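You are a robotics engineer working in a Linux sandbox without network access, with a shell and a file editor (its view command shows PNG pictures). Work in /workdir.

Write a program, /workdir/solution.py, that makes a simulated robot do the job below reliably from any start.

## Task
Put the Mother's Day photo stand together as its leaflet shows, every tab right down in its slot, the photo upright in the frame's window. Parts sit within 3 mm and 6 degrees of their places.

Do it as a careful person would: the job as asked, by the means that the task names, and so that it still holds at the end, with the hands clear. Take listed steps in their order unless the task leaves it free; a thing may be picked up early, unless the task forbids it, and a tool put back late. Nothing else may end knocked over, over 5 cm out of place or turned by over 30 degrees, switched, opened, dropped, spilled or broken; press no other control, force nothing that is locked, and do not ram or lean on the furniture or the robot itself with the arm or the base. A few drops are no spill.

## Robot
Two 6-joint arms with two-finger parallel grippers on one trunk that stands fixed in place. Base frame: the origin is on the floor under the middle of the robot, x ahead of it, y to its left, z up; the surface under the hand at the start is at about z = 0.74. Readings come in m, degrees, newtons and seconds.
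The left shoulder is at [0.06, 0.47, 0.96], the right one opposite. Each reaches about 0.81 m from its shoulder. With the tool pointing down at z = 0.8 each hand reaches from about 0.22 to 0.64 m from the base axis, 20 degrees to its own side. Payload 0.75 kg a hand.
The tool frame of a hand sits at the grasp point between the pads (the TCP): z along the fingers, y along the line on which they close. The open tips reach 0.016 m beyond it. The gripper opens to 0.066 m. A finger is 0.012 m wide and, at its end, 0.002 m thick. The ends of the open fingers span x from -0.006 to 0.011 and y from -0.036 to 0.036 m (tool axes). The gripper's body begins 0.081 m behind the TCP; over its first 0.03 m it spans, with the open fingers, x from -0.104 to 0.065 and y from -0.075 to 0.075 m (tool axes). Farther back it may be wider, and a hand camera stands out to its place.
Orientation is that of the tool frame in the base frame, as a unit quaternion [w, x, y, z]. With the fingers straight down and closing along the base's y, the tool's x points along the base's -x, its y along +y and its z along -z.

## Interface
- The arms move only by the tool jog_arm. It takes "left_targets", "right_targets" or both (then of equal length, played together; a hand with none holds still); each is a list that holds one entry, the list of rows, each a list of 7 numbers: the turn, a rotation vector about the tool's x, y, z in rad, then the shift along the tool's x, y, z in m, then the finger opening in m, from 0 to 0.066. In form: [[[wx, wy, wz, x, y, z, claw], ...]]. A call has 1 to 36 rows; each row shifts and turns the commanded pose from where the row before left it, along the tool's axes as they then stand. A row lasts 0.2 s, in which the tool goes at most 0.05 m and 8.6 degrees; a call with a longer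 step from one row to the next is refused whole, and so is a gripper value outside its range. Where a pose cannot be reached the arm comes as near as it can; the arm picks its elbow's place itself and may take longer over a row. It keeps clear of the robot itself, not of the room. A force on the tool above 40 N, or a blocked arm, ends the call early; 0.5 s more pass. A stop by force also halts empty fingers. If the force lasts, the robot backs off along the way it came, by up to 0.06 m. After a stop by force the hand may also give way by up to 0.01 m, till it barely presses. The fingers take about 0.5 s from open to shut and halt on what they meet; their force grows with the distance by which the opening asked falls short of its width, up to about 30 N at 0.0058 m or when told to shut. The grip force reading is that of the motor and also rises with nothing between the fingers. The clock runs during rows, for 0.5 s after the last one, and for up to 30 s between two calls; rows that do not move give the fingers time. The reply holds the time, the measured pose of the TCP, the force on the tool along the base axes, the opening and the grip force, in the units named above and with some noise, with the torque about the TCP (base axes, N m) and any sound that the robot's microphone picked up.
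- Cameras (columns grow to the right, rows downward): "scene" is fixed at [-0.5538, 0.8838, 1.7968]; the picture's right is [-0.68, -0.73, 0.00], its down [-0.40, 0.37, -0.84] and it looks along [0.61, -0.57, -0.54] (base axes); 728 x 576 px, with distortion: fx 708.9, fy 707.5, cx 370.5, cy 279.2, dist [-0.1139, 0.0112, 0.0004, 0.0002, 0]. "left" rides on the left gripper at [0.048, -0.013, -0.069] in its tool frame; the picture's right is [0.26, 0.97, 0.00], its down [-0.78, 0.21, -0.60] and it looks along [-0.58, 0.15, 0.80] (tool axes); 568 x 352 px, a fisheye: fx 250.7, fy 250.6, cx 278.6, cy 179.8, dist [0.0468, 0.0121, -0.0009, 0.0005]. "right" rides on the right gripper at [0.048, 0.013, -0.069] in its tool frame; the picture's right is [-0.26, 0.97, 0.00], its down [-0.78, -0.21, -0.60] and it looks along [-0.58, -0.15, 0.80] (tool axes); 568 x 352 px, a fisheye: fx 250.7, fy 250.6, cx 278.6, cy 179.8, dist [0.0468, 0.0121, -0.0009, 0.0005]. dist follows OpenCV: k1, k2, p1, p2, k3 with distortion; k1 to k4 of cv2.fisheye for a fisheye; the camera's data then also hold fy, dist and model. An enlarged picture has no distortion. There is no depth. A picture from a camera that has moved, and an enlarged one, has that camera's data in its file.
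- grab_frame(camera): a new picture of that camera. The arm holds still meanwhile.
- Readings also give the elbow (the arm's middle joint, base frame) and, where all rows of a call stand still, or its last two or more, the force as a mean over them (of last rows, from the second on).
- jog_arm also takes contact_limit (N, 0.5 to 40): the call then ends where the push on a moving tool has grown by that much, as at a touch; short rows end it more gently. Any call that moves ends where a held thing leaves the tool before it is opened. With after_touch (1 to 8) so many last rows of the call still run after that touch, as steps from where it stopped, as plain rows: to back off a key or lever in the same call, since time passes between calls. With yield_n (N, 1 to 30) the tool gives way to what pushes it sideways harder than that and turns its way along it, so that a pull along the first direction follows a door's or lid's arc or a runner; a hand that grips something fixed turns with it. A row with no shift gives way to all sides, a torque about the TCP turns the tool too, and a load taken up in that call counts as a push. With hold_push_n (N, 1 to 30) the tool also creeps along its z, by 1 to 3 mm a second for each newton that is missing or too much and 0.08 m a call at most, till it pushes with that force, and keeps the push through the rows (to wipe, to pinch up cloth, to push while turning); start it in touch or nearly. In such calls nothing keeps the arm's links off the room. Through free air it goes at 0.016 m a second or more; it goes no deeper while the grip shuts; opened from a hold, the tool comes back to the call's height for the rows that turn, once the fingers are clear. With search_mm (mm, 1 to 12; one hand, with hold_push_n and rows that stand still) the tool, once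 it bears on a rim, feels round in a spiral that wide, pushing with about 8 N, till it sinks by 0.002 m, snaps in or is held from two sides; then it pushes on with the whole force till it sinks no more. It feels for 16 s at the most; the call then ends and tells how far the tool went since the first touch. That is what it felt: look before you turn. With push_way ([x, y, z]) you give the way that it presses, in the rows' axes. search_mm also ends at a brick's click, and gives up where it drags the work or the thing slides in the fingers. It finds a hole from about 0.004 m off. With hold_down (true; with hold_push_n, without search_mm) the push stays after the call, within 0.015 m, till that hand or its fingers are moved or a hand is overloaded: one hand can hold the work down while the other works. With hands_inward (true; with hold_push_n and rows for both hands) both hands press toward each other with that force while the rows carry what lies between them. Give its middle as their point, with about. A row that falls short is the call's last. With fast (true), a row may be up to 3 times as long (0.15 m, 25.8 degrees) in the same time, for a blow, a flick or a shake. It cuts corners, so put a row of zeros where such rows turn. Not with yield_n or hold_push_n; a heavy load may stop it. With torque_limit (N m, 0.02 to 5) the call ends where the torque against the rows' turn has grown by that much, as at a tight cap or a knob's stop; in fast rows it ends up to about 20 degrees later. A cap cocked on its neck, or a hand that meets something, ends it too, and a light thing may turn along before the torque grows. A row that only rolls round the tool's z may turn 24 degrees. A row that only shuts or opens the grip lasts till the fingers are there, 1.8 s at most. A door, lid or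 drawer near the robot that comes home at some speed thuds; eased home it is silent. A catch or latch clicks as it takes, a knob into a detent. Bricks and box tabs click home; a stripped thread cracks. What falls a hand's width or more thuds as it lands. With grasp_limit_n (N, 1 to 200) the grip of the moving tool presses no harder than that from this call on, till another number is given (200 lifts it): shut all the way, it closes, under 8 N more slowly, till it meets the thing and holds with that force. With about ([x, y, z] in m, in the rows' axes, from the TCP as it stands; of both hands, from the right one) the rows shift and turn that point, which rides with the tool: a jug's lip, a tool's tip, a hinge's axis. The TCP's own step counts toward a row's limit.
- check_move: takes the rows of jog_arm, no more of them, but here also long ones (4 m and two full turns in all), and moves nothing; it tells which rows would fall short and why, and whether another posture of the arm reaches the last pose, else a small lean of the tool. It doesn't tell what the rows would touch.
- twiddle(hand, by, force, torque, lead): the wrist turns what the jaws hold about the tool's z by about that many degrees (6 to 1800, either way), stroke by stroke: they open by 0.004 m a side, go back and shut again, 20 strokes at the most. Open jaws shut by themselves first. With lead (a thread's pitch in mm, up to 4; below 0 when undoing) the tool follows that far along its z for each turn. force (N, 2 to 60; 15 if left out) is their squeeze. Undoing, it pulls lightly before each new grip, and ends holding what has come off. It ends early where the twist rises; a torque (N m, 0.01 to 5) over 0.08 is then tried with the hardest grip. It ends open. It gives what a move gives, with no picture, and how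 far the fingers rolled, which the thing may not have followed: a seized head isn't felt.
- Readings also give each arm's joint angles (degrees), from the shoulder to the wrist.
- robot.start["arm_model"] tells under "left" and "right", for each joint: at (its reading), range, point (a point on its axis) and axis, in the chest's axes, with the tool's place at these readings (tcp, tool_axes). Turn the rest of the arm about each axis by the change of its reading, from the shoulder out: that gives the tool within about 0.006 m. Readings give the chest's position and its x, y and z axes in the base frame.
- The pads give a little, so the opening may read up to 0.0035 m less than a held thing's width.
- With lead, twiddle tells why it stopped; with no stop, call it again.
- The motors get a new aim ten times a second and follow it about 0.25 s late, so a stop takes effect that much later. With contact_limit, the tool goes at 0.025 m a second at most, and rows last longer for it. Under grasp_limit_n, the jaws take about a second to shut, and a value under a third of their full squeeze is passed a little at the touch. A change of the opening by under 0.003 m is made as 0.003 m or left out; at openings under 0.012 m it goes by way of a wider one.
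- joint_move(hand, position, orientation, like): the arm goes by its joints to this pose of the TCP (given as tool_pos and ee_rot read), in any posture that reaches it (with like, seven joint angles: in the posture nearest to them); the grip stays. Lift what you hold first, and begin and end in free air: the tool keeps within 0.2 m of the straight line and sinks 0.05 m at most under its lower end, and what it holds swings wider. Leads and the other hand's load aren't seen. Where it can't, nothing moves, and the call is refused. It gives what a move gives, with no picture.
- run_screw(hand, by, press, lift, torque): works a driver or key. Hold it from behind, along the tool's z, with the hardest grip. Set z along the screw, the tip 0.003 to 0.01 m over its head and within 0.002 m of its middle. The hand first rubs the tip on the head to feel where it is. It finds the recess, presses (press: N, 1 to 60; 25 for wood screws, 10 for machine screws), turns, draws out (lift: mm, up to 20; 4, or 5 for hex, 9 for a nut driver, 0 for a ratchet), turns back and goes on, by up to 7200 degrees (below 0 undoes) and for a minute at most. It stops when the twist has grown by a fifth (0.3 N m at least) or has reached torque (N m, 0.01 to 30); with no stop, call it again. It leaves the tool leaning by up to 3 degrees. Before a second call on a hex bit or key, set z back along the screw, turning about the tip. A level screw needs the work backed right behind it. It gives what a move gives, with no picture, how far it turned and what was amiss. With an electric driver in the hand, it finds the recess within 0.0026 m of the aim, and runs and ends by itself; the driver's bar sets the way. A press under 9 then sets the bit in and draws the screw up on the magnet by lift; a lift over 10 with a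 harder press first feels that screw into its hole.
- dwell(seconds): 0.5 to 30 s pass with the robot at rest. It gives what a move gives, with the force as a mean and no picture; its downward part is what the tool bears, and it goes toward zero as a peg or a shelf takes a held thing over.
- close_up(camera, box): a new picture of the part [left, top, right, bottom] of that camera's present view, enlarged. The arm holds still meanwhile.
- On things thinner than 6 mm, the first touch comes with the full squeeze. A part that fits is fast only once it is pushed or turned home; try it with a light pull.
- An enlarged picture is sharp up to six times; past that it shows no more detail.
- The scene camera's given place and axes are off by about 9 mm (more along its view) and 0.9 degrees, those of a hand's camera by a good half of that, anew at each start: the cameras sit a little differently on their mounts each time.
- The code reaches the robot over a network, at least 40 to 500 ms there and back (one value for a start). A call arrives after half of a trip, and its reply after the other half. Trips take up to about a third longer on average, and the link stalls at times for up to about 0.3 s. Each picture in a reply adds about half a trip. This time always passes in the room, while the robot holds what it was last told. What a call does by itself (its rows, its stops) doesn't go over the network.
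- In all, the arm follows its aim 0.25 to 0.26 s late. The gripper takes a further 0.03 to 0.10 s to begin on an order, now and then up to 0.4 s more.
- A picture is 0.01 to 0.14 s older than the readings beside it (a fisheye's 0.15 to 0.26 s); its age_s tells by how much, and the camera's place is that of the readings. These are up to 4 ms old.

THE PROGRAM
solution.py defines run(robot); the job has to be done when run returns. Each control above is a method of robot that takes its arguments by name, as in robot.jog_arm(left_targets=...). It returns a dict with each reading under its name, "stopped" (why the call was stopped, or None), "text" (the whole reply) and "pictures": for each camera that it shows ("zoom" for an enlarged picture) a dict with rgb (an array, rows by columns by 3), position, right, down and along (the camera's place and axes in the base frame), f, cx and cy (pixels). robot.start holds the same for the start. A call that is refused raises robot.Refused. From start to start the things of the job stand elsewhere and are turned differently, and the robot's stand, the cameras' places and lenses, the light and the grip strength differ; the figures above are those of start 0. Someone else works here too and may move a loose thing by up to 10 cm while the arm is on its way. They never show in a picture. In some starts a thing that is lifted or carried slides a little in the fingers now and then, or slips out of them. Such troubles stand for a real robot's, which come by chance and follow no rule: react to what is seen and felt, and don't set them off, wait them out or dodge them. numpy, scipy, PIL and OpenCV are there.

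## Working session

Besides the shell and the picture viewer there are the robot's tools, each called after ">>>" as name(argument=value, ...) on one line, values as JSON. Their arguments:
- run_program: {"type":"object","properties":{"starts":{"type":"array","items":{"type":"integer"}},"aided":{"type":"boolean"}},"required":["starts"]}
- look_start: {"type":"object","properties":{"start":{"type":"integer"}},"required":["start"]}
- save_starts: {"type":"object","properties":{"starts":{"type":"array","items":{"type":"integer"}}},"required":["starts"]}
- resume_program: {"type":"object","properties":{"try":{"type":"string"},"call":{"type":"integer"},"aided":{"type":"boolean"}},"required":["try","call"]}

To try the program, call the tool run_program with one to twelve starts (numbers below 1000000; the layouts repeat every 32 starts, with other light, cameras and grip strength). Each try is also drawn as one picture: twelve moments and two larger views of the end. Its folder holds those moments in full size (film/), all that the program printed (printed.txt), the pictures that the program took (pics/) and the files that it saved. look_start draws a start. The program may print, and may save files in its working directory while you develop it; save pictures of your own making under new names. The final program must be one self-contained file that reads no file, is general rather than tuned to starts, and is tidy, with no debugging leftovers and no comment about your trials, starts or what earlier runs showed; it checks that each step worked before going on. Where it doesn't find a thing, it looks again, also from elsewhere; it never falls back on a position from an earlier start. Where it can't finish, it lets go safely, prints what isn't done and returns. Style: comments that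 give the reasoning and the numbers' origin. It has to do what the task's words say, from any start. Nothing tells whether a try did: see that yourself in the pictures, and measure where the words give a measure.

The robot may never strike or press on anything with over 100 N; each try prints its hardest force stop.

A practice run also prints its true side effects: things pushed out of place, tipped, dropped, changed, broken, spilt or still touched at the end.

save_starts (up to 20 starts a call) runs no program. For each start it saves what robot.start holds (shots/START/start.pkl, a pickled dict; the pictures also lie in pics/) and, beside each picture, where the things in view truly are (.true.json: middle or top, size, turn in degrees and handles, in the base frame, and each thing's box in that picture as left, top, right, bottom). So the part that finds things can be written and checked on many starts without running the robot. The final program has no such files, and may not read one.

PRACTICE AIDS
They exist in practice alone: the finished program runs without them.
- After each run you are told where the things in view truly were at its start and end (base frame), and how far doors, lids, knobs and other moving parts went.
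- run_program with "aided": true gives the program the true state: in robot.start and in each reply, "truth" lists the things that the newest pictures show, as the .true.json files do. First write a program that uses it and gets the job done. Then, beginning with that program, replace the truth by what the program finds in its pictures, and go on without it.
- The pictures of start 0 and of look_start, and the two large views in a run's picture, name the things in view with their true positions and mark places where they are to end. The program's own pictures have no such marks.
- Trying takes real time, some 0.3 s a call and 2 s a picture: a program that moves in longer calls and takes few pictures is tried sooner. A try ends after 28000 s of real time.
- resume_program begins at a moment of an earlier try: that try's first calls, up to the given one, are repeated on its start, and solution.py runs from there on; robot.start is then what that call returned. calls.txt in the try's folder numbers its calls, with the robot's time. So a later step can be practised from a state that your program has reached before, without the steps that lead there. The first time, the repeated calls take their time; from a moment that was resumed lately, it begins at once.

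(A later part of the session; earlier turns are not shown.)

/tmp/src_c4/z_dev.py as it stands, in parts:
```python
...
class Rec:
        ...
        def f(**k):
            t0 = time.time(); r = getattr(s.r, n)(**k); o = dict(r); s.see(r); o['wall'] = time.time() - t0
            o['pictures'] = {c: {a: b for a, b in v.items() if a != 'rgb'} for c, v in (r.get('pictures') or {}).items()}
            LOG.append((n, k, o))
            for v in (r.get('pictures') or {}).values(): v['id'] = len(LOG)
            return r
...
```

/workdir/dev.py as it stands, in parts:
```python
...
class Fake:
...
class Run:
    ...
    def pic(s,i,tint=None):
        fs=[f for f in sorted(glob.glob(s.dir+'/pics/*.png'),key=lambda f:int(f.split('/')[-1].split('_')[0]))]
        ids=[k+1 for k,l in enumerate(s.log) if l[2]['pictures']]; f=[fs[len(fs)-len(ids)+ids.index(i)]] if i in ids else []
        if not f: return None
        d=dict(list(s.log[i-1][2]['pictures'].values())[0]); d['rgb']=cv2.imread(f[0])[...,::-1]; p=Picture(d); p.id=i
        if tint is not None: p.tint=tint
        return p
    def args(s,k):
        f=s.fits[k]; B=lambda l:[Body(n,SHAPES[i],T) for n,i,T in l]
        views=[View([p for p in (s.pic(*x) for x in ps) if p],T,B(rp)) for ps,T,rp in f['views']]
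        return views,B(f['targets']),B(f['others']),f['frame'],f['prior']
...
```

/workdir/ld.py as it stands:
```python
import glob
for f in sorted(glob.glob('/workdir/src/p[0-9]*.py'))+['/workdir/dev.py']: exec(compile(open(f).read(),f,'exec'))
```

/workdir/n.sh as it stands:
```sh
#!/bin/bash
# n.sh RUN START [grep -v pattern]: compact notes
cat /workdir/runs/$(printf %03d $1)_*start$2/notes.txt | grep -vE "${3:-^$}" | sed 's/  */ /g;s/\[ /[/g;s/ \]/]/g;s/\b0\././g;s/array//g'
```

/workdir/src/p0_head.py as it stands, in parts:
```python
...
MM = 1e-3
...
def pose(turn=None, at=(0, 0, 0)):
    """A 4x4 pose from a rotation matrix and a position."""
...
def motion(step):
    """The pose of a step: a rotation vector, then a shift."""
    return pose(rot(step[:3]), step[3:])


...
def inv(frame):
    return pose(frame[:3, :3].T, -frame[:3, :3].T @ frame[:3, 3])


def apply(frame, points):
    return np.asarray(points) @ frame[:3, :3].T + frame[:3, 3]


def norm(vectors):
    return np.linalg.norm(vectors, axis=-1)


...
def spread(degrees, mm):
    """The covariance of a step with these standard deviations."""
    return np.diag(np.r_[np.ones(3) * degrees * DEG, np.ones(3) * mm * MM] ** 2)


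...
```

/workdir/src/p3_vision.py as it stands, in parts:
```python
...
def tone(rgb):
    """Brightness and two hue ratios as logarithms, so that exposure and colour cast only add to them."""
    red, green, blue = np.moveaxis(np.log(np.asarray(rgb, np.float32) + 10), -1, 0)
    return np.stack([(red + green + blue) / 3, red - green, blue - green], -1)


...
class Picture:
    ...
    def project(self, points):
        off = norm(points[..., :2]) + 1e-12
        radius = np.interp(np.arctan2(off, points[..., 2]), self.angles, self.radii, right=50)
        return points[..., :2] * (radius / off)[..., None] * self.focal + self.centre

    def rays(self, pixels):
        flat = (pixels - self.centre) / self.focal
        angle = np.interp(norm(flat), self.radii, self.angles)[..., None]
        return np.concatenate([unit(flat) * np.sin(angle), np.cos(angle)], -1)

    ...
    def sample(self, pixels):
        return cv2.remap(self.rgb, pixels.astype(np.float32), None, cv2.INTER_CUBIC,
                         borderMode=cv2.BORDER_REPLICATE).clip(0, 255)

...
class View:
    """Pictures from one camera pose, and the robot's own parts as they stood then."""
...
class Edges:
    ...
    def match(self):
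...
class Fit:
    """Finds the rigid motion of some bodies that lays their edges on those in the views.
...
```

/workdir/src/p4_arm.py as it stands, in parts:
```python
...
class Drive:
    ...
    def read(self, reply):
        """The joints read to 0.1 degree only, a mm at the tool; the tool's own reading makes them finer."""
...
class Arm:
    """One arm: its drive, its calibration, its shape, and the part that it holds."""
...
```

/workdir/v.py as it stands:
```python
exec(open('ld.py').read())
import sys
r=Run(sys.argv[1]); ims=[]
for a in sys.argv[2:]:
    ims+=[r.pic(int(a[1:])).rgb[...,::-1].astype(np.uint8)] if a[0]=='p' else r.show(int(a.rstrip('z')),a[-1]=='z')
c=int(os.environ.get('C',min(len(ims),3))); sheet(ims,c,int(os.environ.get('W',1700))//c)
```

```bash
cd /workdir && cat src/p4_arm.py; grep -n -A6 '^COLOURS' src/p1_shapes.py
```

```text
# ---------------------------------------------------------------- arms
# Link lengths in m, fitted to the joint and tool readings. All joints at zero stretch the arm upward.

UPPER_ARM, FOREARM, WRIST = np.array([0.05955, 0, 0.3]), 0.3, 0.19974
JOINT_AXES = np.array([Z, Y, Y, Z, Y, Z])
JOINT_PLACES = np.array([0 * Z, 0 * Z, UPPER_ARM, FOREARM * Z, 0 * Z, 0 * Z])
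# Some degrees inside the joints' ranges, and off the straight elbow and wrist, where the posture could flip.
LOWEST, HIGHEST = np.array([[-110, -70, 28, -170, 10, -171], [110, 68, 146, 170, 121, 171]]) * DEG
WIDE_OPEN = 0.066
GRAIN = np.repeat([0.01 * DEG, 0.1 * MM], 3)  # the robot rounds each row to this


def rings(*sections):
    return Solid([(x, y, z) for z, xs, ys in sections for x in xs for y in ys], 'unknown')


# The robot's own parts in mm, from the task's figures and from each hand's pictures of the other.
FINGER_END = Shape(rings((16, (-2.5, 7.5), (0, 2)), (-29, (-15.5, 20.5), (2.5, 20))), pitch=1.5, margin=0.5)
FINGER_ROOT = Shape(rings((-29, (-15.5, 20.5), (2.5, 20)), (-44, (-27, 32), (3, 26)), (-81, (-27, 32), (0, 26))),
                    pitch=4, margin=3)
PALM = Shape(block((-33, 38), (-75, 75), (-115, -81), 'unknown'), block((-40, 40), (-48, 48), (-215, -115), 'unknown'),
             rings((-135, (-104, -30), (-23, 23)), (-81, (-104, -30), (-23, 23)), (-165, (-50, -30), (-23, 23))),
             block((35, 65), (-30, 30), (-108, -79), 'unknown'), pitch=6, margin=5)
FORE_LINK = Shape(lathe([(38, -20), (42, 320)], 'unknown', 6), pitch=14, margin=8)
UPPER_LINK = Shape(rings((160, (-30, 58), (-40, 40)), (320, (-25, 80), (-40, 40))), pitch=20, margin=8)  # outer half
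DECK = Shape(block((-250, 177), (-610, 610), (700, 835), 'unknown'),
             *[lathe([(75, 835), (75, 990)], 'unknown', 8, 60, y) for y in (-470, 470)], pitch=500, margin=15)


def joint_frames(joints):
    links = [pose(rot(axis * angle), place) for axis, place, angle in zip(JOINT_AXES, JOINT_PLACES, joints)]
    return list(itertools.accumulate(links, np.matmul))


def forward(joints):
    """The tool's pose as seen from the shoulder."""
    return joint_frames(joints)[-1] @ shift(Z * WRIST)


def jacobian(joints, frame):
    """The step, in the frame, that a turn of each joint makes."""
    return np.array([adjoint(inv(frame) @ link)[:, :3] @ axis
                     for link, axis in zip(joint_frames(joints), JOINT_AXES)]).T


def inverse(tools):
    """The joints for any number of tool poses; not a number where the wrist is out of reach."""
    wrist = tools[..., :3, 3] - tools[..., :3, 2] * WRIST
    upper, bend, far = norm(UPPER_ARM), np.arctan2(UPPER_ARM[0], UPPER_ARM[2]), norm(wrist)
    far = np.where((far < upper + FOREARM) & (far > 0.1), far, np.nan)
    waist = np.arctan2(wrist[..., 1], wrist[..., 0])
    shoulder = (np.arctan2(norm(wrist[..., :2]), wrist[..., 2]) - bend
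                - np.arccos((upper ** 2 + far ** 2 - FOREARM ** 2) / (2 * upper * far)))
    elbow = np.arccos((far ** 2 - upper ** 2 - FOREARM ** 2) / (2 * upper * FOREARM)) + bend
    outward, pitch = unit(wrist * (1, 1, 0)), (shoulder + elbow)[..., None]
    forearm = np.stack([outward * np.cos(pitch) - Z * np.sin(pitch), np.cross(Z, outward),
                        outward * np.sin(pitch) + Z * np.cos(pitch)], -2)
    rest = forearm @ tools[..., :3, :3]
    return np.stack([waist, shoulder, elbow, np.arctan2(rest[..., 1, 2], rest[..., 0, 2]),
                     np.arccos(rest[..., 2, 2].clip(-1, 1)), np.arctan2(rest[..., 2, 1], -rest[..., 2, 0])], -1)


def leeway(joints):
    """How far the joints are from their nearest limit; below zero where they can't be taken. The wrist has to stay
    0.18 m off the waist's axis, too, or the arm folds up against the trunk."""
    shoulder, elbow = joints[..., 1], joints[..., 2]
    out = UPPER_ARM[0] * np.cos(shoulder) + UPPER_ARM[2] * np.sin(shoulder) + FOREARM * np.sin(shoulder + elbow)
    room = np.minimum(joints - LOWEST, HIGHEST - joints).min(-1)
    return np.nan_to_num(np.minimum(room, (out - 0.18) / FOREARM), nan=-1)


def camera_pose(picture):
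    axes = np.c_[picture['right'], picture['down'], picture['along']]
    return pose(Rotation.from_matrix(axes).as_matrix(), picture['position'])


class Calibration:
    """Where an arm truly is, given its joint readings.

    Each joint reads some degrees off, and the shoulder and the camera sit some mm from their places. These 18
    errors are fitted to all the poses in which the hand's camera has found itself over the board."""

    DOUBT = np.r_[np.array([2, 1.5, 1.5, 3, 3, 3]) * DEG, [0.5 * DEG] * 3, [5 * MM] * 3,
                  [0.4 * DEG] * 3, np.array([25, 25, 4]) * MM]
    SCATTER = spread(0.08, 0.4)  # what the 18 errors leave unexplained

    def __init__(self, shoulder, lens):
        self.given = shoulder, lens
        self.sights = []
        self.cover = np.diag(self.DOUBT ** 2)
        self.take(np.zeros(18))

    def take(self, errors):
        self.errors, self.offsets = errors, errors[:6]
        self.lens, self.shoulder = self.given[1] @ motion(errors[6:12]), self.given[0] @ motion(errors[12:])

    def tool(self, joints):
        return self.shoulder @ forward(joints + self.offsets)

    def camera(self, joints):
        return self.tool(joints) @ self.lens

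    def joints(self, tools):
        return inverse(inv(self.shoulder) @ tools) - self.offsets

    def slopes(self, joints):
        camera = forward(joints + self.offsets) @ self.lens
        return np.c_[jacobian(joints + self.offsets, camera), np.eye(6), adjoint(inv(camera))]

    def doubt(self, joints):
        """The covariance of the camera's pose."""
        slopes = self.slopes(joints)
        return slopes @ self.cover @ slopes.T + self.SCATTER

    def learn(self, joints, camera, info):
        self.sights.append((joints, camera, np.linalg.solve(np.eye(6) + info @ self.SCATTER, info)))
        for wary in (False, True, True):
            stiffness, pull = np.diag(self.DOUBT ** -2), -self.errors / self.DOUBT ** 2
            for joints, camera, weight in self.sights:
                miss, slopes = step_of(inv(self.camera(joints)) @ camera), self.slopes(joints)
                weighted = slopes.T @ weight / (1 + wary * miss @ weight @ miss / 15)
                stiffness, pull = stiffness + weighted @ slopes, pull + weighted @ miss
            self.cover = np.linalg.inv(stiffness)
            self.take(self.errors + self.cover @ pull)


class Drive:
    """Leads an arm's joints to wanted readings.

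    Friction leaves each joint short of its command, the shoulder by some 3 degrees when it lifts. So each
    command is set ahead by the lag expected for the way the joint is going. A Kalman filter learns these lags
    from every free move, along with the commanded pose itself, which the robot doesn't tell."""

    def __init__(self, robot, side):
        self.robot, self.side = robot, side
        self.place = np.array([0.06, 0.47 if side == 'left' else -0.47, 0.96])
        self.read(robot.start)
        self.command, self.opening, self.ways = forward(self.joints), WIDE_OPEN, np.zeros(6)
        # Each joint's friction, the sag of shoulder and elbow, and what the present posture adds to both.
        self.lags = np.r_[0.28, 1.35, 0.55, 0.15, 0.22, 0.2, 1.7, 0.45, np.zeros(12)] * DEG
        self.cover = np.diag(np.r_[[0.6 * DEG] * 3, [5 * MM] * 3, self.lags / 5 + 0.03 * DEG] ** 2)
        self.forget_posture()

    def forget_posture(self):
        self.lags[8:] = self.cover[14:] = self.cover[:, 14:] = 0
        self.cover[14:, 14:] = np.diag(np.tile([0.08, 0.2, 0.2, 0.1, 0.1, 0.15], 2) * DEG) ** 2

    def read(self, reply):
        """The joints read to 0.1 degree only, a mm at the tool; the tool's own reading makes them finer."""
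        self.reply, self.width, self.squeeze = reply, reply[self.side + '_width'], reply[self.side + '_grip_force']
        self.force = np.array(reply[self.side + '_ft_force'])
        signs = (-1, 1, 1, -1, 1, -1) if self.side == 'left' else 1
        joints = np.delete(reply[self.side + '_joint angles'], 2) * signs * DEG
        tool = forward(joints)[:3, 3]
        miss = reply[self.side + '_tool_pos'] - self.place - tool
        self.joints = joints + np.linalg.pinv(jacobian(joints, shift(tool))[3:]) @ miss

    @staticmethod
    def lag_terms(joints, ways):
        """How much of each of the lags shows in each joint. Those of shoulder and elbow grow with their load."""
        elbow = np.sin(joints[1] + joints[2])
        shoulder = max(0.6 * np.sin(joints[1] + 0.2) + 0.45 * elbow, 0.1)
        loads = np.diag([1, shoulder, elbow, 1, 1, 1])
        return np.c_[-loads * ways, loads[:, 1:3], -np.diag(ways), np.eye(6)]

    def follow(self, path, scatter):
        """Takes the joints through these readings, a row for each. `scatter` is by how many degrees the lags vary
        after such a move; it is None if the move may end in a touch, and so teaches nothing."""
        aims, last = [], self.joints
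        for joints in path:
            self.ways = (self.ways + (joints - last) / (0.04 * DEG)).clip(-1, 1)  # a hair's breadth turns nothing
            aims.append(joints - self.lag_terms(joints, self.ways) @ self.lags)
            last = joints
        self.send([forward(aim) for aim in aims + aims[-1:]])
        if scatter:
            self.learn(aims[-1], scatter * DEG)

    def send(self, commands):
        rows = []
        for command in commands:
            start, step = self.command, step_of(inv(self.command) @ command)
            count = int(max(norm(step[:3]) / (8 * DEG), norm(step[3:]) / 0.047)) + 1  # a row's limits
            for i in range(count):
                row = (step_of(inv(self.command) @ start @ motion(step * (i + 1) / count)) / GRAIN).round() * GRAIN
                self.command = self.command @ motion(row)
                rows.append([*row.tolist(), self.opening])
        for first in range(0, len(rows), 36):
            self.read(self.robot.jog_arm(**{self.side + '_targets': [rows[first:first + 36]]}))
            if self.reply['stopped'] or 'out of reach' in self.reply['text']:
                # The robot then takes the pose that it has got to as the commanded one.
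                self.command = forward(self.joints)
                self.cover[:6, :6] += spread(1.5, 10)
                raise Trouble(f"the {self.side} arm stopped: {self.reply['stopped'] or 'out of reach'}")

    def learn(self, aim, scatter):
        to_joints = np.linalg.inv(jacobian(aim, np.eye(4)))
        terms = self.lag_terms(self.joints, self.ways)
        slopes = np.c_[to_joints, terms]
        noise = to_joints @ spread(0, 0.7) @ to_joints.T + np.eye(6) * scatter ** 2  # it never lands twice alike
        self.cover[:6, :6] += spread(0.005, 0.05)
        gain = self.cover @ slopes.T @ np.linalg.inv(slopes @ self.cover @ slopes.T + noise)
        change = gain @ (self.joints - aim - terms @ self.lags).clip(-2 * DEG, 2 * DEG)
        self.cover -= gain @ slopes @ self.cover
        self.command, self.lags = motion(change[:6]) @ self.command, self.lags + change[6:]

    def relax(self):
        """Takes off any push: each joint's command goes to the middle of its friction."""
        self.ways = np.zeros(6)
        self.follow([self.joints], None)

    def set_fingers(self, opening, rows=4):
        self.opening = float(min(opening, WIDE_OPEN))
        self.send([self.command] * rows)

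    def pinch(self, opening):
        """Closes gently on something frail; a limit on the force would be passed at the touch. The fingers go by
        3 mm at the least, and once they touch, they go 3 mm more for any shortfall. So the last step is asked as
        just over 2 mm: it is made as 3 and leaves no shortfall."""
        self.set_fingers(opening + 3 * MM)
        for step in 2.05, 2.4:
            if self.width > opening + 2 * MM:
                with contextlib.suppress(Trouble):  # what gives way may be reported as lost
                    self.set_fingers(self.width - step * MM, 1)


class Arm:
    """One arm: its drive, its calibration, its shape, and the part that it holds."""

    def __init__(self, robot, side, board):
        self.robot, self.side, self.drive = robot, side, Drive(robot, side)
        tool = shift(self.drive.place) @ forward(self.drive.joints)
        self.true = Calibration(inv(board) @ shift(self.drive.place),
                                inv(tool) @ camera_pose(robot.start['pictures'][side]))
        self.held, self.hold = None, None  # the part, and its pose in the tool's frame

    @property
    def joints(self):
        return self.drive.joints

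    @property
    def tool(self):
        return self.true.tool(self.joints)

    def bodies(self, joints=None, opening=None):
        joints = self.joints if joints is None else joints
        frames = [self.true.shoulder @ frame for frame in joint_frames(joints + self.true.offsets)]
        return hand_bodies(frames[5] @ shift(Z * WRIST), self.drive.width if opening is None else opening) + [
            Body('forearm', FORE_LINK, frames[2]), Body('upper arm', UPPER_LINK, frames[1])]

    def loaded(self, joints):
        """The same with the part in the fingers."""
        load = [Body('load', self.held.shape, self.true.tool(joints) @ self.hold)] if self.held else []
        return self.bodies(joints) + load

    def reach(self, tools):
        joints = self.true.joints(tools)
        if np.any(leeway(joints) < -4 * DEG):
            raise Trouble(f'the {self.side} arm does not reach there')
        return joints

    def glide(self, *tools, step=0.006, touching=False):
        self.drive.follow(self.reach(line(self.tool, *tools, step=step)), None if touching else 0.08)

    def caution(self, joints):
        """How far to keep off things: the arm trails its path, and its calibration may be off."""
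        return min(0.012 + 2 * np.sqrt(np.trace(self.true.doubt(joints)[3:, 3:])), 0.05)

    def travel(self, stops):
        """Runs the joints from each of these postures to the next, easing off and in."""
        path = []
        for start, end in zip(stops, stops[1:]):
            count = int(sweep(start, end) / 0.03) + 3
            path += [start + (end - start) * (1 - np.cos(np.pi * (i + 1) / count)) / 2 for i in range(count)]
        self.drive.forget_posture()
        self.drive.follow(path, 0.35)


def hand_bodies(tool, opening):
    fingers = [tool @ pose(np.diag([side, side, 1]), (FINGERTIP[0] * (1 - side), side * opening / 2, 0))
               for side in (1, -1)]
    return [Body('finger', shape, at) for shape in (FINGER_END, FINGER_ROOT) for at in fingers] + [
        Body('palm', PALM, tool)]


def line(*tools, step):
    """The tool's poses, row by row, along straight lines from the first of these through the others."""
    stages = []
    for last, tool in zip(tools, tools[1:]):
        move = step_of(inv(last) @ tool)
        count = int(max(norm(move[3:]), norm(move[:3]) * 0.15) / step) + 1
        stages += [last @ motion(move * (i + 1) / count) for i in range(count)]
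        stages += stages[-1:] * 2 * (tool is not tools[-1])  # the arm is late; don't cut the corner
    return np.array(stages)


def sweep(start, end):
    """Roughly the longest way that any point of the arm goes between two postures."""
    return norm((end - start) * (0.7, 0.7, 0.5, 0.25, 0.3, 0.2))


def route(arm, goal, obstacles):
    """Postures between which the joints can run straight. If the direct way is blocked, the arm is raised and
    drawn in at either end, by more and more, and at last by steps at random."""
    ends, caution = (arm.joints, goal), arm.caution(goal)
    gaps = [clearance(arm.loaded(end), obstacles, caution) - 2 * MM for end in ends]

    def clear(start, end):
        count = int(sweep(start, end) / 0.012) + 2
        for joints in np.random.default_rng(0).permutation(np.linspace(start, end, count)):
            # Less room will do close to an end that has less.
            need = min(caution, *[gap + sweep(joints, end) / 8 for gap, end in zip(gaps, ends)])
            if clearance(arm.loaded(joints), obstacles, need) < need:
                return False
        return True

    random = np.random.default_rng(0)
    lifts = [(0, -up, fold, 0, 0, 0) for up, fold in ((8, 0), (12, 12), (18, 0), (25, 20), (35, 5), (45, 45), (60, 35))]
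    steps = np.r_[lifts, random.normal((0, -8, 6, 0, 0, 0), (12, 10, 14, 25, 20, 25), (150, 6))
                  * random.uniform(0.2, 1.5, (150, 1))] * DEG
    ways = [[ends[0]]], [[goal]]
    if clear(*ends):
        return list(ends)
    for (index, step), side in itertools.product(enumerate(steps), ways):
        way = side[random.integers(len(side)) if index >= len(lifts) else 0]
        joints = (way[-1] + step).clip(LOWEST, HIGHEST)
        if leeway(joints) >= 0 and clear(way[-1], joints):
            side.append(way + [joints])
            if clear(ways[0][-1][-1], ways[1][-1][-1]):
                return ways[0][-1] + ways[1][-1][::-1]
    return None
5:COLOURS = {
6-    'unknown': (128, 128, 128), 'mat': (153, 165, 169), 'table': (200, 164, 111), 'wood': (159, 131, 91),
7-    'mint': (190, 220, 194), 'flutes': (66, 57, 40), 'card': (98, 77, 51), 'teal': (23, 43, 45),
8-    'red': (135, 52, 50), 'pink': (149, 89, 103), 'navy': (34, 31, 40), 'gold': (116, 87, 34),
9-    'straw': (169, 149, 105), 'soil': (91, 73, 60), 'box': (116, 113, 106), 'paper': (200, 195, 181),
10-    'green': (52, 78, 42)}
11-PAINT = {name: index for index, name in enumerate(COLOURS)}
```

```bash
cd /workdir && cat > h2.py <<'E'
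exec(open('ld.py').read())
import re,glob
out={0:[],1:[]}
for st in (3,4,12,19,21,57):
    r=Run(f'29.{st}'); S=pickle.load(open(r.dir+'/start.pkl','rb')); F=Fake(0); F.start=S
    lens={s:Arm(F,s,np.eye(4)).true.lens for s in('left','right')}
    for l in open(glob.glob(f'runs/029_*start{st}/notes.txt')[0]):
        m=re.match(r'\[(\d+)\] holding (EMPTY )?(\S+)',l)
        if m:
            c=int(m[1]); p=r.pic(c); n,k,o=r.log[c-1]; side=k['camera']
            tint=[f['views'][0][0][0][1] for f in r.fits if f['call']==c][0]
            pts=apply(inv(lens[side]),np.array([(2.5+x,y,12) for x in range(-6,7,2) for y in range(-6,7,2)])*MM)
            rgb=p.sample(p.project(pts)[None])[0]
            t=tone(rgb-8)-tint
            out[bool(m[2])].append([*np.median(t,0)[1:],((t[:,1]>.2)&(t[:,2]>-.15)).mean(),((t[:,1]<-.25)&(t[:,2]<-.25)).mean()])
for k in out: print(k,np.array(out[k])[np.argsort(np.array(out[k])[:,0])].T)
E
python3 h2.py
```

```text
0 [[ 0.01  0.03  0.05  0.06  0.06  0.07  0.14  0.15  0.18  0.19  0.19  0.22  0.25  0.4   0.45  0.45  0.46  0.47  0.48  0.48  0.49  0.5   0.5   0.52  0.52  0.52  0.53
   0.53  0.54  0.54  0.54  0.55  0.55  0.55  0.56  0.57  0.58  0.58  0.58  0.59  0.59  0.59  0.62  0.63  0.74  0.85  0.96  0.99  1.07  1.12  1.19  1.27  1.28]
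 [-0.15  0.03  0.01 -0.06 -0.07  0.01 -0.08 -0.05  0.03  0.08  0.03  0.02  0.03 -0.04  0.12  0.15  0.08  0.03  0.13  0.13 -0.21  0.05  0.09 -0.    0.14  0.12  0.09
   0.09  0.14  0.14  0.14  0.12  0.12  0.14  0.11  0.15  0.12  0.07  0.14  0.13  0.07  0.1   0.09  0.11  0.12  0.13 -0.14 -0.01  0.12  0.13 -0.13 -0.06 -0.11]
 [ 0.43  0.45  0.37  0.37  0.18  0.33  0.31  0.29  0.43  0.45  0.45  0.59  0.57  0.45  0.51  0.82  0.53  0.61  0.94  0.94  0.49  0.61  0.69  0.61  0.94  0.88  0.96
   0.96  0.86  0.86  0.96  0.88  0.86  0.86  0.86  0.86  1.    0.86  1.    0.98  0.86  0.88  0.86  1.    0.69  0.69  0.47  0.82  0.94  1.    0.51  0.73  0.76]
 [ 0.22  0.    0.    0.    0.    0.    0.    0.    0.    0.    0.    0.    0.    0.    0.    0.    0.    0.08  0.    0.    0.04  0.    0.08  0.    0.    0.    0.
   0.    0.14  0.02  0.    0.04  0.12  0.    0.04  0.    0.    0.    0.    0.    0.    0.02  0.06  0.    0.    0.    0.39  0.    0.    0.    0.29  0.    0.  ]]
1 [[-0.46 -0.2  -0.08 -0.08 -0.07 -0.02  0.01  0.01  0.02  0.02  0.02  0.03  0.03  0.04  0.05  0.05  0.06  0.08  0.13  0.14  0.19  0.19  0.2   0.22]
 [ 0.   -0.18 -0.2   0.02  0.02 -0.03 -0.09 -0.09 -0.07 -0.08 -0.07 -0.07 -0.05 -0.1  -0.07 -0.1  -0.11 -0.22 -0.27 -0.26 -0.37 -0.33 -0.37 -0.14]
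 [ 0.    0.    0.    0.    0.16  0.    0.    0.    0.06  0.    0.    0.    0.02  0.    0.06  0.    0.    0.06  0.    0.    0.    0.    0.    0.47]
 [ 0.    0.    0.    0.1   0.14  0.    0.    0.    0.    0.    0.    0.    0.    0.    0.    0.    0.    0.    0.    0.    0.    0.    0.    0.  ]]
```

```bash
cd /workdir && sed -i "s|lens={s:Arm.*|J=loadstate(sorted(glob.glob(r.dir+'/state*.pkl'),key=os.path.getsize)[-1]); lens={a.side:a.true.lens for a in J.arms}|" h2.py && sed -i 's/range(-6,7,2)/range(-5,6)/g' h2.py && python3 h2.py
```

```text
0 [[-0.62  0.44  0.48  0.48  0.48  0.48  0.48  0.49  0.49  0.52  0.52  0.52  0.53  0.53  0.53  0.53  0.53  0.53  0.54  0.54  0.54  0.54  0.54  0.54  0.55  0.55  0.55
   0.56  0.58  0.59  0.59  0.59  0.6   0.62  0.7   0.76  0.89  0.89  0.9   0.93  0.97  0.98  1.    1.1   1.11  1.12  1.13  1.15  1.21  1.22  1.28  1.3   1.37]
 [-0.74  0.23  0.14  0.16  0.14  0.17  0.13  0.15  0.17  0.09  0.11  0.07  0.08  0.11  0.08  0.11  0.14  0.03  0.14  0.13  0.16  0.14  0.09  0.15  0.14  0.13  0.1
   0.14  0.07  0.08  0.06  0.07  0.15  0.15  0.12  0.11  0.2   0.17  0.2   0.17  0.24 -0.02  0.23 -0.12 -0.1   0.13  0.13 -0.1  -0.05 -0.1  -0.08 -0.1  -0.06]
 [ 0.04  0.98  1.    0.97  1.    1.    0.97  1.    0.98  0.61  1.    0.99  1.    0.73  0.64  1.    1.    0.61  1.    0.98  1.    1.    1.    0.98  1.    1.    1.
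   1.    0.73  1.    0.88  0.89  1.    1.    0.99  0.9   0.99  1.    0.98  1.    0.99  0.67  1.    0.59  0.64  0.96  0.97  0.83  0.59  0.59  0.66  0.66  0.91]
 [ 0.93  0.    0.    0.    0.    0.    0.    0.    0.    0.21  0.    0.    0.    0.21  0.16  0.    0.    0.21  0.    0.    0.    0.    0.    0.    0.    0.    0.
   0.    0.22  0.    0.    0.    0.    0.    0.    0.    0.    0.    0.    0.    0.    0.    0.    0.18  0.18  0.    0.    0.    0.27  0.21  0.    0.    0.  ]]
1 [[-0.19 -0.08 -0.07 -0.07 -0.07 -0.07 -0.05  0.01  0.02  0.02  0.02  0.03  0.03  0.03  0.04  0.04  0.07  0.08  0.08  0.09  0.14  0.15  0.19  0.2 ]
 [-0.17  0.02  0.02  0.02  0.02  0.02 -0.25 -0.09 -0.1  -0.07 -0.09 -0.06 -0.07 -0.08 -0.09 -0.07 -0.13 -0.12 -0.18 -0.15 -0.26 -0.27 -0.14 -0.38]
 [ 0.    0.    0.    0.    0.    0.25  0.    0.    0.    0.04  0.    0.    0.    0.    0.    0.07  0.07  0.    0.    0.    0.    0.02  0.45  0.  ]
 [ 0.    0.2   0.    0.    0.    0.12  0.    0.    0.    0.    0.    0.    0.    0.    0.    0.    0.    0.    0.    0.    0.    0.    0.    0.  ]]
```

```bash
cd /workdir && ./n.sh 29 57 'checkpoint|sighting|rose' | awk -F'[][]' '$2>=180 && $2<=223' | grep -E 'cam|base'; C=2 W=1700 python3 v.py 29.57 188 189 183
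```

```text
[181] fit171 cam .98 88 [-. .07 . .02 .04 -.01]
[185] fit172 cam .89 87 [-.03 -.02 -.03 -.11 .16 .24]
[188] fit173 cam .94 103 [-.11 -.01 -.15 -.52 .09 .29]
[192] fit174 cam .93 44 [-. .01 -.02 .08 .07 .02]
[193] fit175 base .85 931 [-. -. -.14 -.3 .39 .]
[194] fit181 cam .93 44 [-. .01 -.02 .05 .06 .02]
[198] fit182 cam .91 64 [-.02 .01 .01 -.03 . .03]
[199] fit183 base .78 757 [-. -. .04 -.06 .06 .]
[203] fit188 cam .92 63 [-. .01 .01 .01 -.04 -.01]
[204] fit189 base .91 120 [-. -. .11 1.03 -4.28 .]
[206] fit193 cam .85 78 [-.01 -.05 -.01 -.14 .08 .2]
[207] fit194 cam .92 60 [-.01 .02 .01 .01 -.03 -.01]
[210] fit195 cam .98 94 [-.08 . -.04 .13 .08 -.34]
[211] fit196 base .78 467 [. . -.18 -.28 .05 -.]
[215] fit201 cam .98 82 [-.06 . -.02 .08 .03 -.28]
[216] fit202 base .96 344 [-. -. .04 -.2 4.7 .]
[221] fit206 cam .91 76 [-.03 -.05 .02 -.05 -.02 .08]
[222] fit207 cam .98 89 [-.06 .01 -.01 .11 .03 -.19]
[223] fit208 base .99 350 [-. -. .04 -.16 -.04 .]
188 0.92 63 [-0.    0.01  0.01  0.01 -0.04 -0.01]
189 0.91 120 [-0.   -0.    0.11  1.03 -4.28  0.  ]
183 0.78 757 [-0.   -0.    0.04 -0.06  0.06  0.  ]
```

View /workdir/view/a.png

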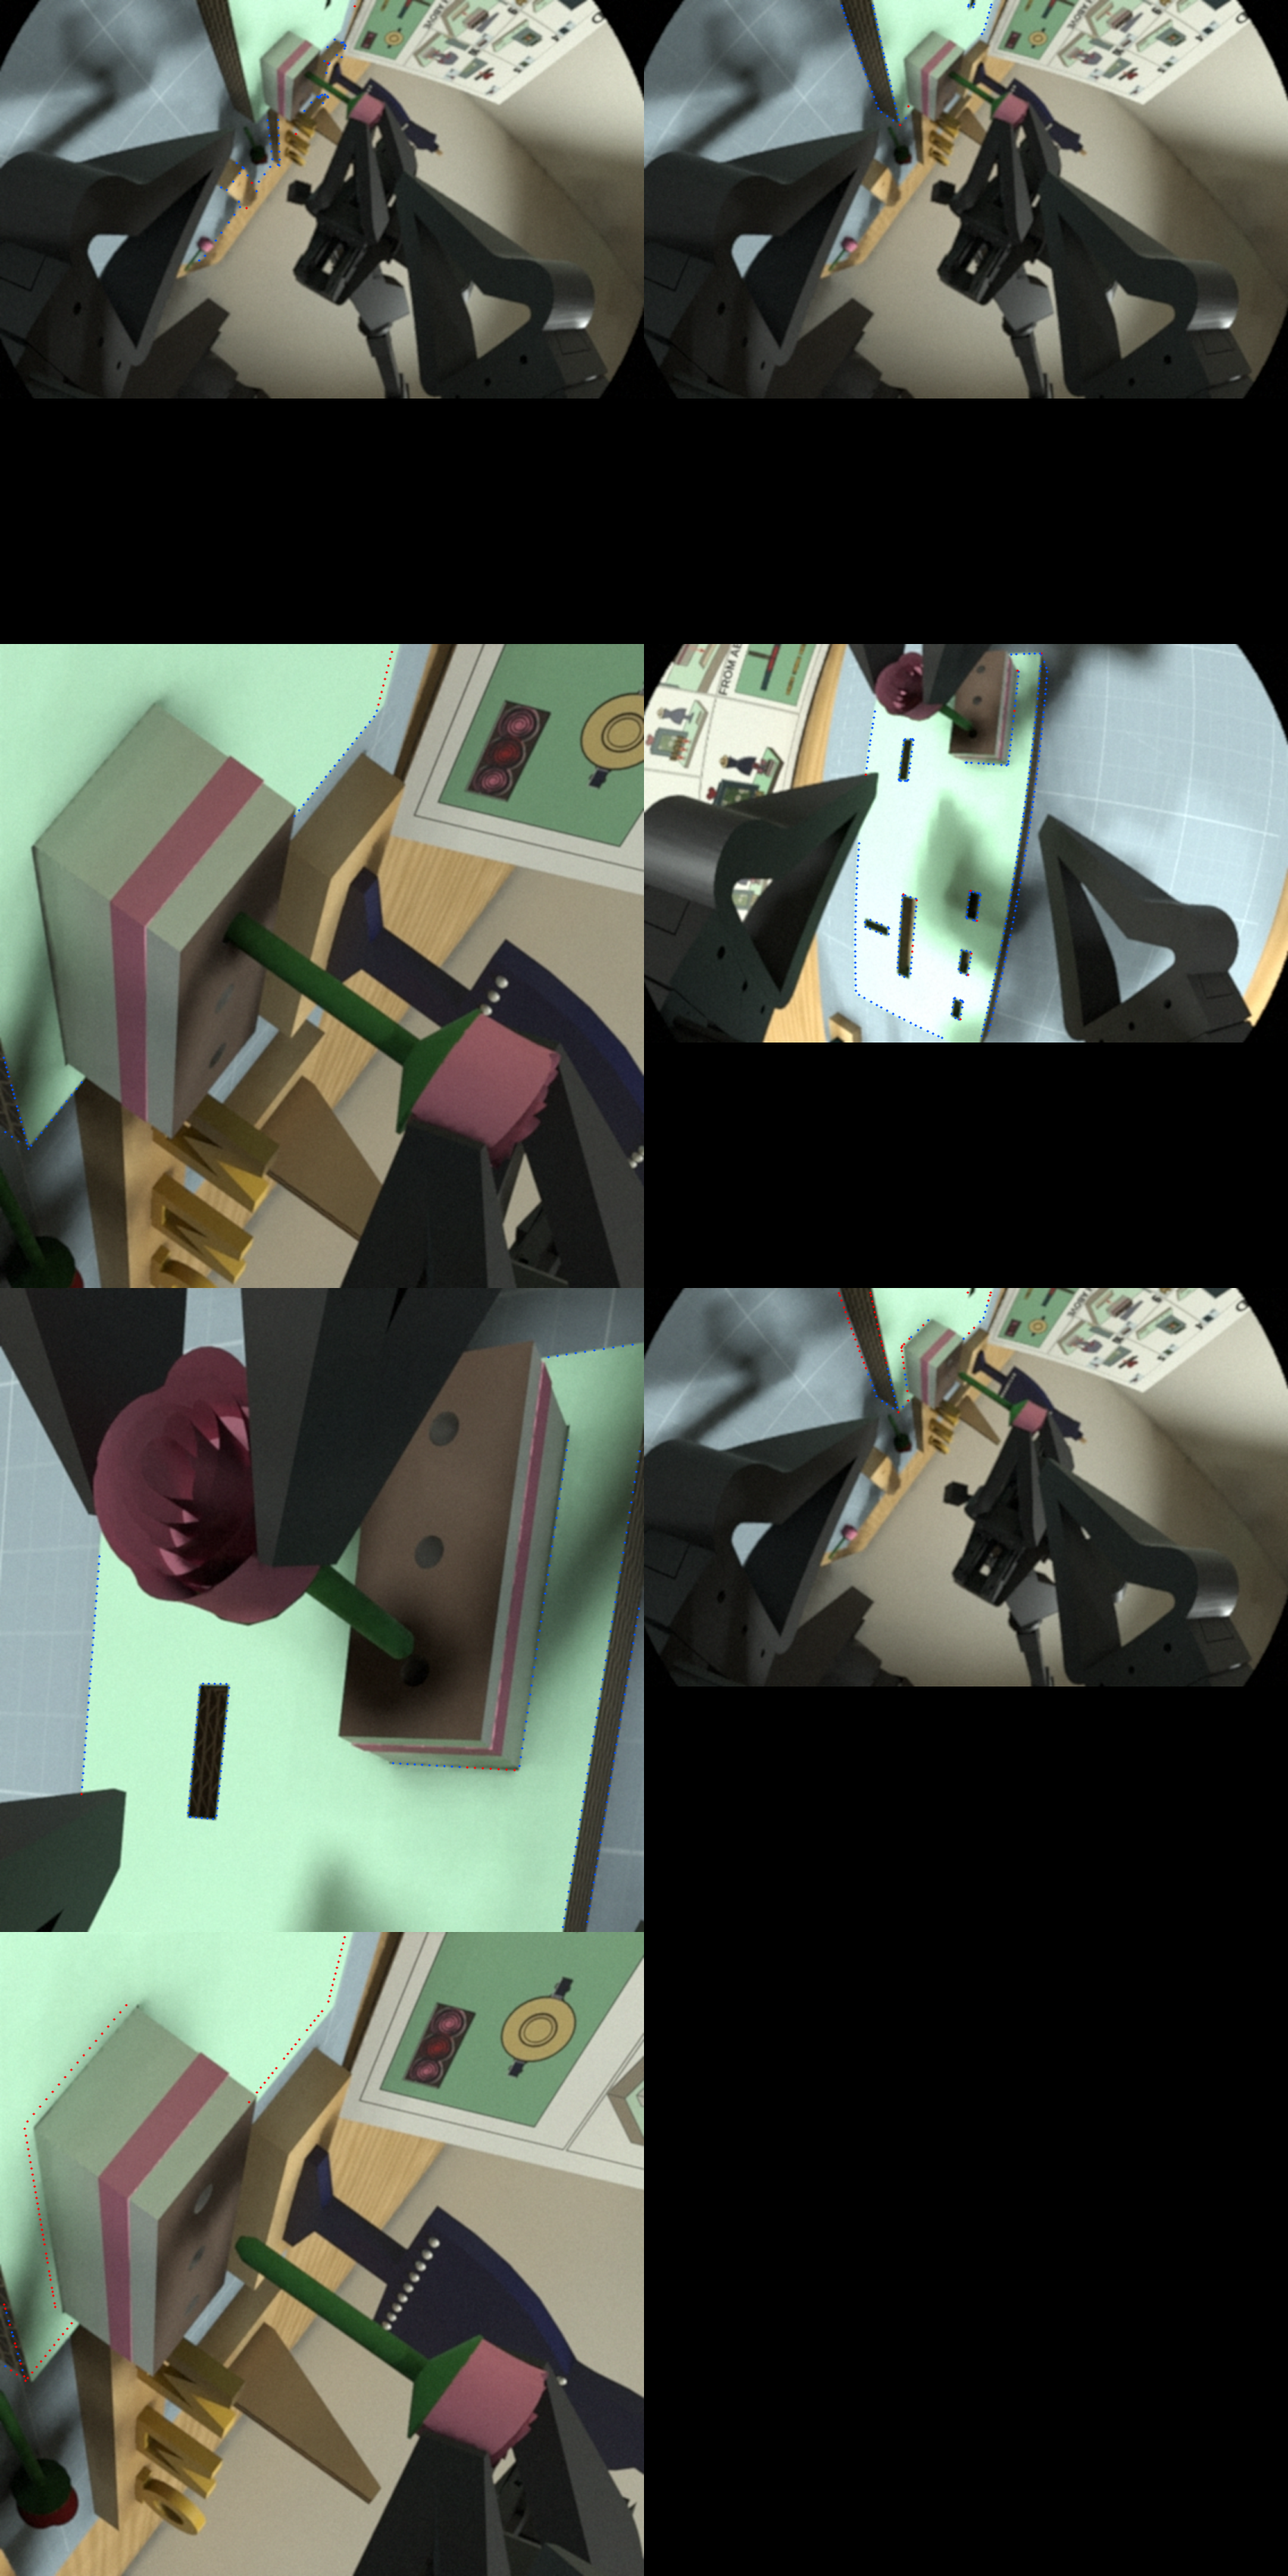

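```bash
cd /workdir && cat > h3.py <<'E'
exec(open('ld.py').read())
import sys
for rn in sys.argv[1:]:
    r=Run(rn); n=0; D=[]
    for k,f in enumerate(r.fits):
        if abs(f['prior'][3,3]**.5-.3e-3)<1e-6 and len(f['views'])==1 and f['views'][0][0]:
            views,T,O,fr,pr=r.args(k); v=views[0]; pid,tint=f['views'][0][0][0]
            full=View([r.pic(pid-1,tint)]+v.pictures,v.pose,v.robot_parts)
            a=Fit([full],T,O,v.pose,spread(.03,2)); P=inv(a.moved)@v.pose if a.share>.6 else v.pose
            b=Fit([View(v.pictures,P,v.robot_parts)],T,O,P,pr); P=inv(b.moved)@P if b.share>.6 else P
            P0=inv(fr@motion(f['step'])@inv(fr))@v.pose if f['share']>.6 else v.pose
            ray=v.pose[:3,:3]@v.pictures[0].rays(v.pictures[0].size/2.); d=(P-P0)[:3,3]; e=norm(np.cross(d,ray))/MM; D.append(e)
            if e>.3 or a.share<.65 or b.share<.6: print(rn,k,T[0].name,f"old {f['share']:.2f}/{f['count']} wide {a.share:.2f}/{a.count} new {b.share:.2f}/{b.count} across {e:.2f} along {d@ray/MM:.1f}",flush=True)
    print(rn,len(D),np.median(D))
E
export OMP_NUM_THREADS=1; (timeout 560 python3 h3.py 26.0 26.3 29.57 29.4 > o1 &  timeout 560 python3 h3.py 26.2 26.21 29.21 29.12 > o2; wait); cat o1 o2
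```

```text
Traceback (most recent call last):
  File "/workdir/h3.py", line 9, in <module>
    a=Fit([full],T,O,v.pose,spread(.03,2)); P=inv(a.moved)@v.pose if a.share>.6 else v.pose
  File "/workdir/src/p3_vision.py", line 208, in __init__
    self.gather(doubt)
    ~~~~~~~~~~~^^^^^^^
  File "/workdir/src/p3_vision.py", line 233, in gather
    reach = int(min(4 + doubt * angle * picture.focal[0], 70))
                                        ^^^^^^^^^^^^^
AttributeError: 'NoneType' object has no attribute 'focal'
Traceback (most recent call last):
  File "/workdir/h3.py", line 9, in <module>
    a=Fit([full],T,O,v.pose,spread(.03,2)); P=inv(a.moved)@v.pose if a.share>.6 else v.pose
  File "/workdir/src/p3_vision.py", line 208, in __init__
    self.gather(doubt)
    ~~~~~~~~~~~^^^^^^^
  File "/workdir/src/p3_vision.py", line 233, in gather
    reach = int(min(4 + doubt * angle * picture.focal[0], 70))
                                        ^^^^^^^^^^^^^
AttributeError: 'NoneType' object has no attribute 'focal'
```

```bash
cd /workdir && python3 - <<'E'
exec(open('ld.py').read())
r=Run('26.0')
for k,f in enumerate(r.fits):
    if abs(f['prior'][3,3]**.5-.3e-3)<1e-6: print(k,f['call'],[[p[0] for p in v[0]] for v in f['views']],[[p[0] for p in v[0]] for v in r.fits[k-1]['views']]); break
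print([(i+1,l[0]) for i,l in enumerate(r.log)][f['call']-10:f['call']])
E
```

```text
120 57 [[57]] [[57]]
[(48, 'jog_arm'), (49, 'jog_arm'), (50, 'grab_frame'), (51, 'jog_arm'), (52, 'jog_arm'), (53, 'jog_arm'), (54, 'grab_frame'), (55, 'jog_arm'), (56, 'jog_arm'), (57, 'grab_frame')]
```

```bash
cd /workdir && sed -i "s/if abs(f\['prior'\]\[3,3\]\*\*.5-.3e-3)<1e-6/if abs(f['prior'][0,0]**.5-.03*DEG)<1e-7/" h3.py; export OMP_NUM_THREADS=1; (timeout 560 python3 h3.py 26.0 26.3 29.57 29.4 > o1 &  timeout 560 python3 h3.py 26.2 26.21 29.21 29.12 > o2; wait); cat o1 o2
```

```text
26.0 131 base old 0.99/220 wide 0.98/266 new 0.98/226 across 0.74 along 1.7
26.0 136 base old 1.00/259 wide 0.98/258 new 0.99/220 across 0.48 along 0.7
26.0 142 base old 0.50/218 wide 0.99/427 new 1.00/211 across 1.95 along 2.1
26.0 143 base old 1.00/187 wide 1.00/264 new 1.00/186 across 0.31 along 1.7
26.0 148 base old 1.00/184 wide 1.00/263 new 0.99/188 across 0.39 along 1.2
26.0 184 base old 0.88/41 wide 0.96/143 new 0.90/40 across 0.71 along 1.0
26.0 197 frame old 0.92/223 wide 0.93/271 new 0.90/225 across 0.89 along 1.4
26.0 198 frame old 0.99/188 wide 0.94/292 new 0.99/188 across 0.34 along -0.8
26.0 204 frame old 0.60/185 wide 0.92/290 new 0.98/187 across 1.38 along -1.1
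26.0 205 frame old 0.93/186 wide 0.97/270 new 1.00/184 across 0.98 along 2.4
26.0 212 frame old 0.74/206 wide 0.76/317 new 0.77/207 across 0.51 along -0.3
26.0 233 frame old 0.99/257 wide 0.97/343 new 1.00/258 across 0.32 along 0.8
26.0 251 base old 0.98/61 wide 0.96/221 new 1.00/108 across 0.34 along 1.1
26.0 343 base old 0.99/218 wide 0.95/324 new 0.99/218 across 0.41 along 2.4
26.0 347 base old 0.99/262 wide 0.95/300 new 0.99/198 across 0.33 along 2.9
26.0 355 base old 1.00/96 wide 0.99/187 new 1.00/133 across 0.38 along 1.0
26.0 68 0.18680224108354923
26.3 132 base old 1.00/186 wide 0.99/295 new 1.00/187 across 0.54 along 1.7
26.3 144 base old 0.93/80 wide 0.98/210 new 0.94/79 across 0.54 along 0.9
26.3 145 base old 0.75/83 wide 0.77/152 new 0.85/82 across 0.45 along -0.6
26.3 157 frame old 0.98/191 wide 0.97/277 new 0.99/192 across 0.68 along -1.6
26.3 185 base old 1.00/89 wide 0.97/159 new 1.00/90 across 0.45 along 1.3
26.3 186 base old 0.96/92 wide 0.98/226 new 1.00/92 across 0.47 along 0.3
26.3 251 base old 0.89/248 wide 0.97/332 new 0.98/242 across 1.49 along 1.4
26.3 252 base old 0.97/193 wide 0.93/288 new 0.97/191 across 0.72 along 3.7
26.3 257 base old 0.97/195 wide 0.93/290 new 0.97/194 across 0.67 along 3.3
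26.3 258 base old 0.89/191 wide 0.97/268 new 0.97/183 across 1.43 along 1.2
26.3 270 base old 0.88/69 wide 0.89/140 new 0.85/73 across 0.60 along 0.3
26.3 300 base old 0.86/69 wide 0.88/139 new 0.85/96 across 0.31 along 1.3
26.3 340 base old 0.93/114 wide 0.81/156 new 0.94/149 across 0.44 along 1.0
26.3 40 0.15414474502211406
29.57 136 base old 0.82/235 wide 0.93/342 new 0.96/230 across 0.52 along 3.0
29.57 137 base old 0.32/109 wide 0.71/195 new 0.84/111 across 1.60 along 1.6
29.57 142 base old 0.48/94 wide 0.65/176 new 0.72/96 across 3.31 along 3.0
29.57 143 base old 0.62/213 wide 0.93/283 new 0.99/209 across 1.49 along 5.9
29.57 148 base old 0.74/209 wide 0.95/284 new 0.98/211 across 1.51 along 5.5
29.57 149 base old 0.30/98 wide 0.64/168 new 0.69/93 across 2.98 along 3.5
29.57 155 base old 0.80/219 wide 0.95/399 new 0.94/213 across 0.80 along 3.1
29.57 159 base old 0.70/183 wide 0.91/354 new 0.82/177 across 0.88 along 3.1
29.57 177 planter old 0.67/251 wide 0.80/324 new 0.97/250 across 1.46 along 0.9
29.57 191 planter old 0.71/241 wide 0.88/288 new 0.85/227 across 1.55 along 5.2
29.57 198 planter old 0.87/229 wide 0.92/287 new 0.94/232 across 0.68 along 2.8
29.57 199 planter old 0.75/214 wide 0.98/242 new 1.00/199 across 3.03 along -0.1
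29.57 242 planter old 0.23/206 wide 0.75/281 new 0.83/206 across 2.18 along 0.4
29.57 329 planter old 0.93/167 wide 0.89/246 new 0.94/177 across 0.43 along 1.2
29.57 32 0.1785434330588559
29.4 137 base old 0.97/195 wide 0.99/383 new 0.99/196 across 0.31 along 1.1
29.4 142 base old 0.96/205 wide 0.99/352 new 1.00/201 across 0.37 along 1.2
29.4 159 base old 0.65/95 wide 0.89/151 new 0.89/97 across 0.30 along 1.9
29.4 248 planter old 0.69/131 wide 0.81/156 new 0.87/125 across 1.44 along 1.4
29.4 16 0.08997281313826838
26.2 123 base old 1.00/259 wide 0.99/382 new 0.83/238 across 0.35 along 1.3
26.2 127 base old 0.92/177 wide 0.96/324 new 0.99/169 across 0.54 along 2.7
26.2 134 base old 0.96/104 wide 0.98/264 new 0.99/103 across 0.32 along 0.8
26.2 135 base old 0.85/143 wide 0.98/244 new 0.96/138 across 0.93 along 1.8
26.2 139 base old 0.93/117 wide 0.98/205 new 0.97/113 across 0.55 along 1.5
26.2 176 base old 0.98/120 wide 0.93/229 new 0.97/119 across 0.37 along 2.2
26.2 181 base old 0.97/132 wide 0.93/238 new 0.98/128 across 0.35 along 2.2
26.2 277 base old 0.63/57 wide 0.85/119 new 0.82/55 across 0.90 along 0.5
26.2 282 base old 0.94/51 wide 0.83/120 new 0.83/60 across 0.42 along 0.5
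26.2 294 base old 0.89/63 wide 0.91/138 new 0.89/62 across 0.31 along 1.4
26.2 295 base old 0.94/260 wide 0.95/354 new 0.94/263 across 0.40 along 1.0
26.2 300 base old 0.95/262 wide 0.95/354 new 0.95/263 across 0.32 along 0.7
26.2 301 base old 0.90/81 wide 0.93/164 new 0.92/83 across 0.40 along 1.7
26.2 311 base old 1.00/263 wide 0.99/315 new 0.98/188 across 0.38 along 1.6
26.2 323 base old 0.98/185 wide 0.97/315 new 0.99/182 across 0.31 along 2.4
26.2 331 base old 0.33/33 wide 0.82/89 new 0.53/47 across 1.37 along 1.0
26.2 335 base old 0.44/34 wide 0.73/93 new 0.44/34 across 0.15 along 0.5
26.2 370 base old 0.95/218 wide 0.97/379 new 0.99/215 across 0.96 along 2.4
26.2 371 base old 0.82/129 wide 0.97/239 new 0.97/134 across 1.29 along -0.2
26.2 599 planter old 0.76/67 wide 0.62/85 new 0.72/68 across 0.01 along 0.1
26.2 687 planter old 0.97/197 wide 0.97/292 new 0.98/173 across 0.31 along 0.8
26.2 68 0.1528933413090394
26.21 139 base old 0.99/234 wide 0.98/304 new 0.99/269 across 0.51 along 1.5
26.21 143 base old 1.00/241 wide 0.99/299 new 1.00/258 across 0.36 along 2.7
26.21 150 base old 0.80/70 wide 0.80/148 new 0.93/71 across 1.08 along 0.1
26.21 151 base old 0.97/200 wide 0.96/296 new 0.93/210 across 0.47 along 1.4
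26.21 156 base old 1.00/222 wide 0.96/323 new 0.99/224 across 0.36 along 1.3
26.21 157 base old 0.88/155 wide 0.89/257 new 0.99/153 across 0.98 along 0.5
26.21 161 base old 0.29/109 wide 0.78/190 new 0.80/104 across 0.64 along 3.6
26.21 175 frame old 0.58/147 wide 0.65/234 new 0.58/148 across 0.13 along -0.3
26.21 209 base old 0.91/95 wide 0.91/215 new 0.95/80 across 0.31 along -0.3
26.21 275 base old 0.99/181 wide 0.96/253 new 0.98/186 across 0.33 along 1.7
26.21 283 base old 0.95/155 wide 0.91/230 new 0.91/162 across 0.41 along 1.5
26.21 288 base old 0.75/126 wide 0.84/206 new 0.90/130 across 0.70 along 2.6
26.21 313 base old 1.00/234 wide 0.99/285 new 1.00/252 across 0.46 along 2.7
26.21 324 base old 0.23/30 wide 0.83/95 new 0.50/30 across 1.88 along 2.0
26.21 325 base old 1.00/217 wide 0.98/290 new 1.00/187 across 0.37 along 2.1
26.21 329 base old 0.99/235 wide 0.97/341 new 0.99/236 across 0.90 along 3.3
26.21 372 base old 1.00/167 wide 0.98/210 new 0.99/168 across 0.57 along 3.4
26.21 373 base old 0.83/196 wide 0.99/278 new 1.00/196 across 3.89 along 3.4
26.21 48 0.16509763301905522
29.21 280 planter old 0.63/182 wide 0.68/262 new 0.67/184 across 0.46 along 0.7
29.21 311 planter old 0.88/137 wide 0.89/214 new 0.94/138 across 0.49 along -0.7
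29.21 337 planter old 0.83/168 wide 0.90/266 new 0.89/167 across 0.53 along -1.1
29.21 27 0.06029460645686867
29.12 229 planter old 0.73/223 wide 0.87/310 new 0.93/227 across 0.39 along 2.6
29.12 230 planter old 0.69/201 wide 0.70/230 new 0.68/186 across 0.32 along 1.1
29.12 259 planter old 0.91/184 wide 0.91/267 new 0.94/169 across 0.46 along 1.9
29.12 260 planter old 0.97/167 wide 0.95/261 new 0.98/163 across 0.35 along 1.8
29.12 15 0.06703652145953949
```

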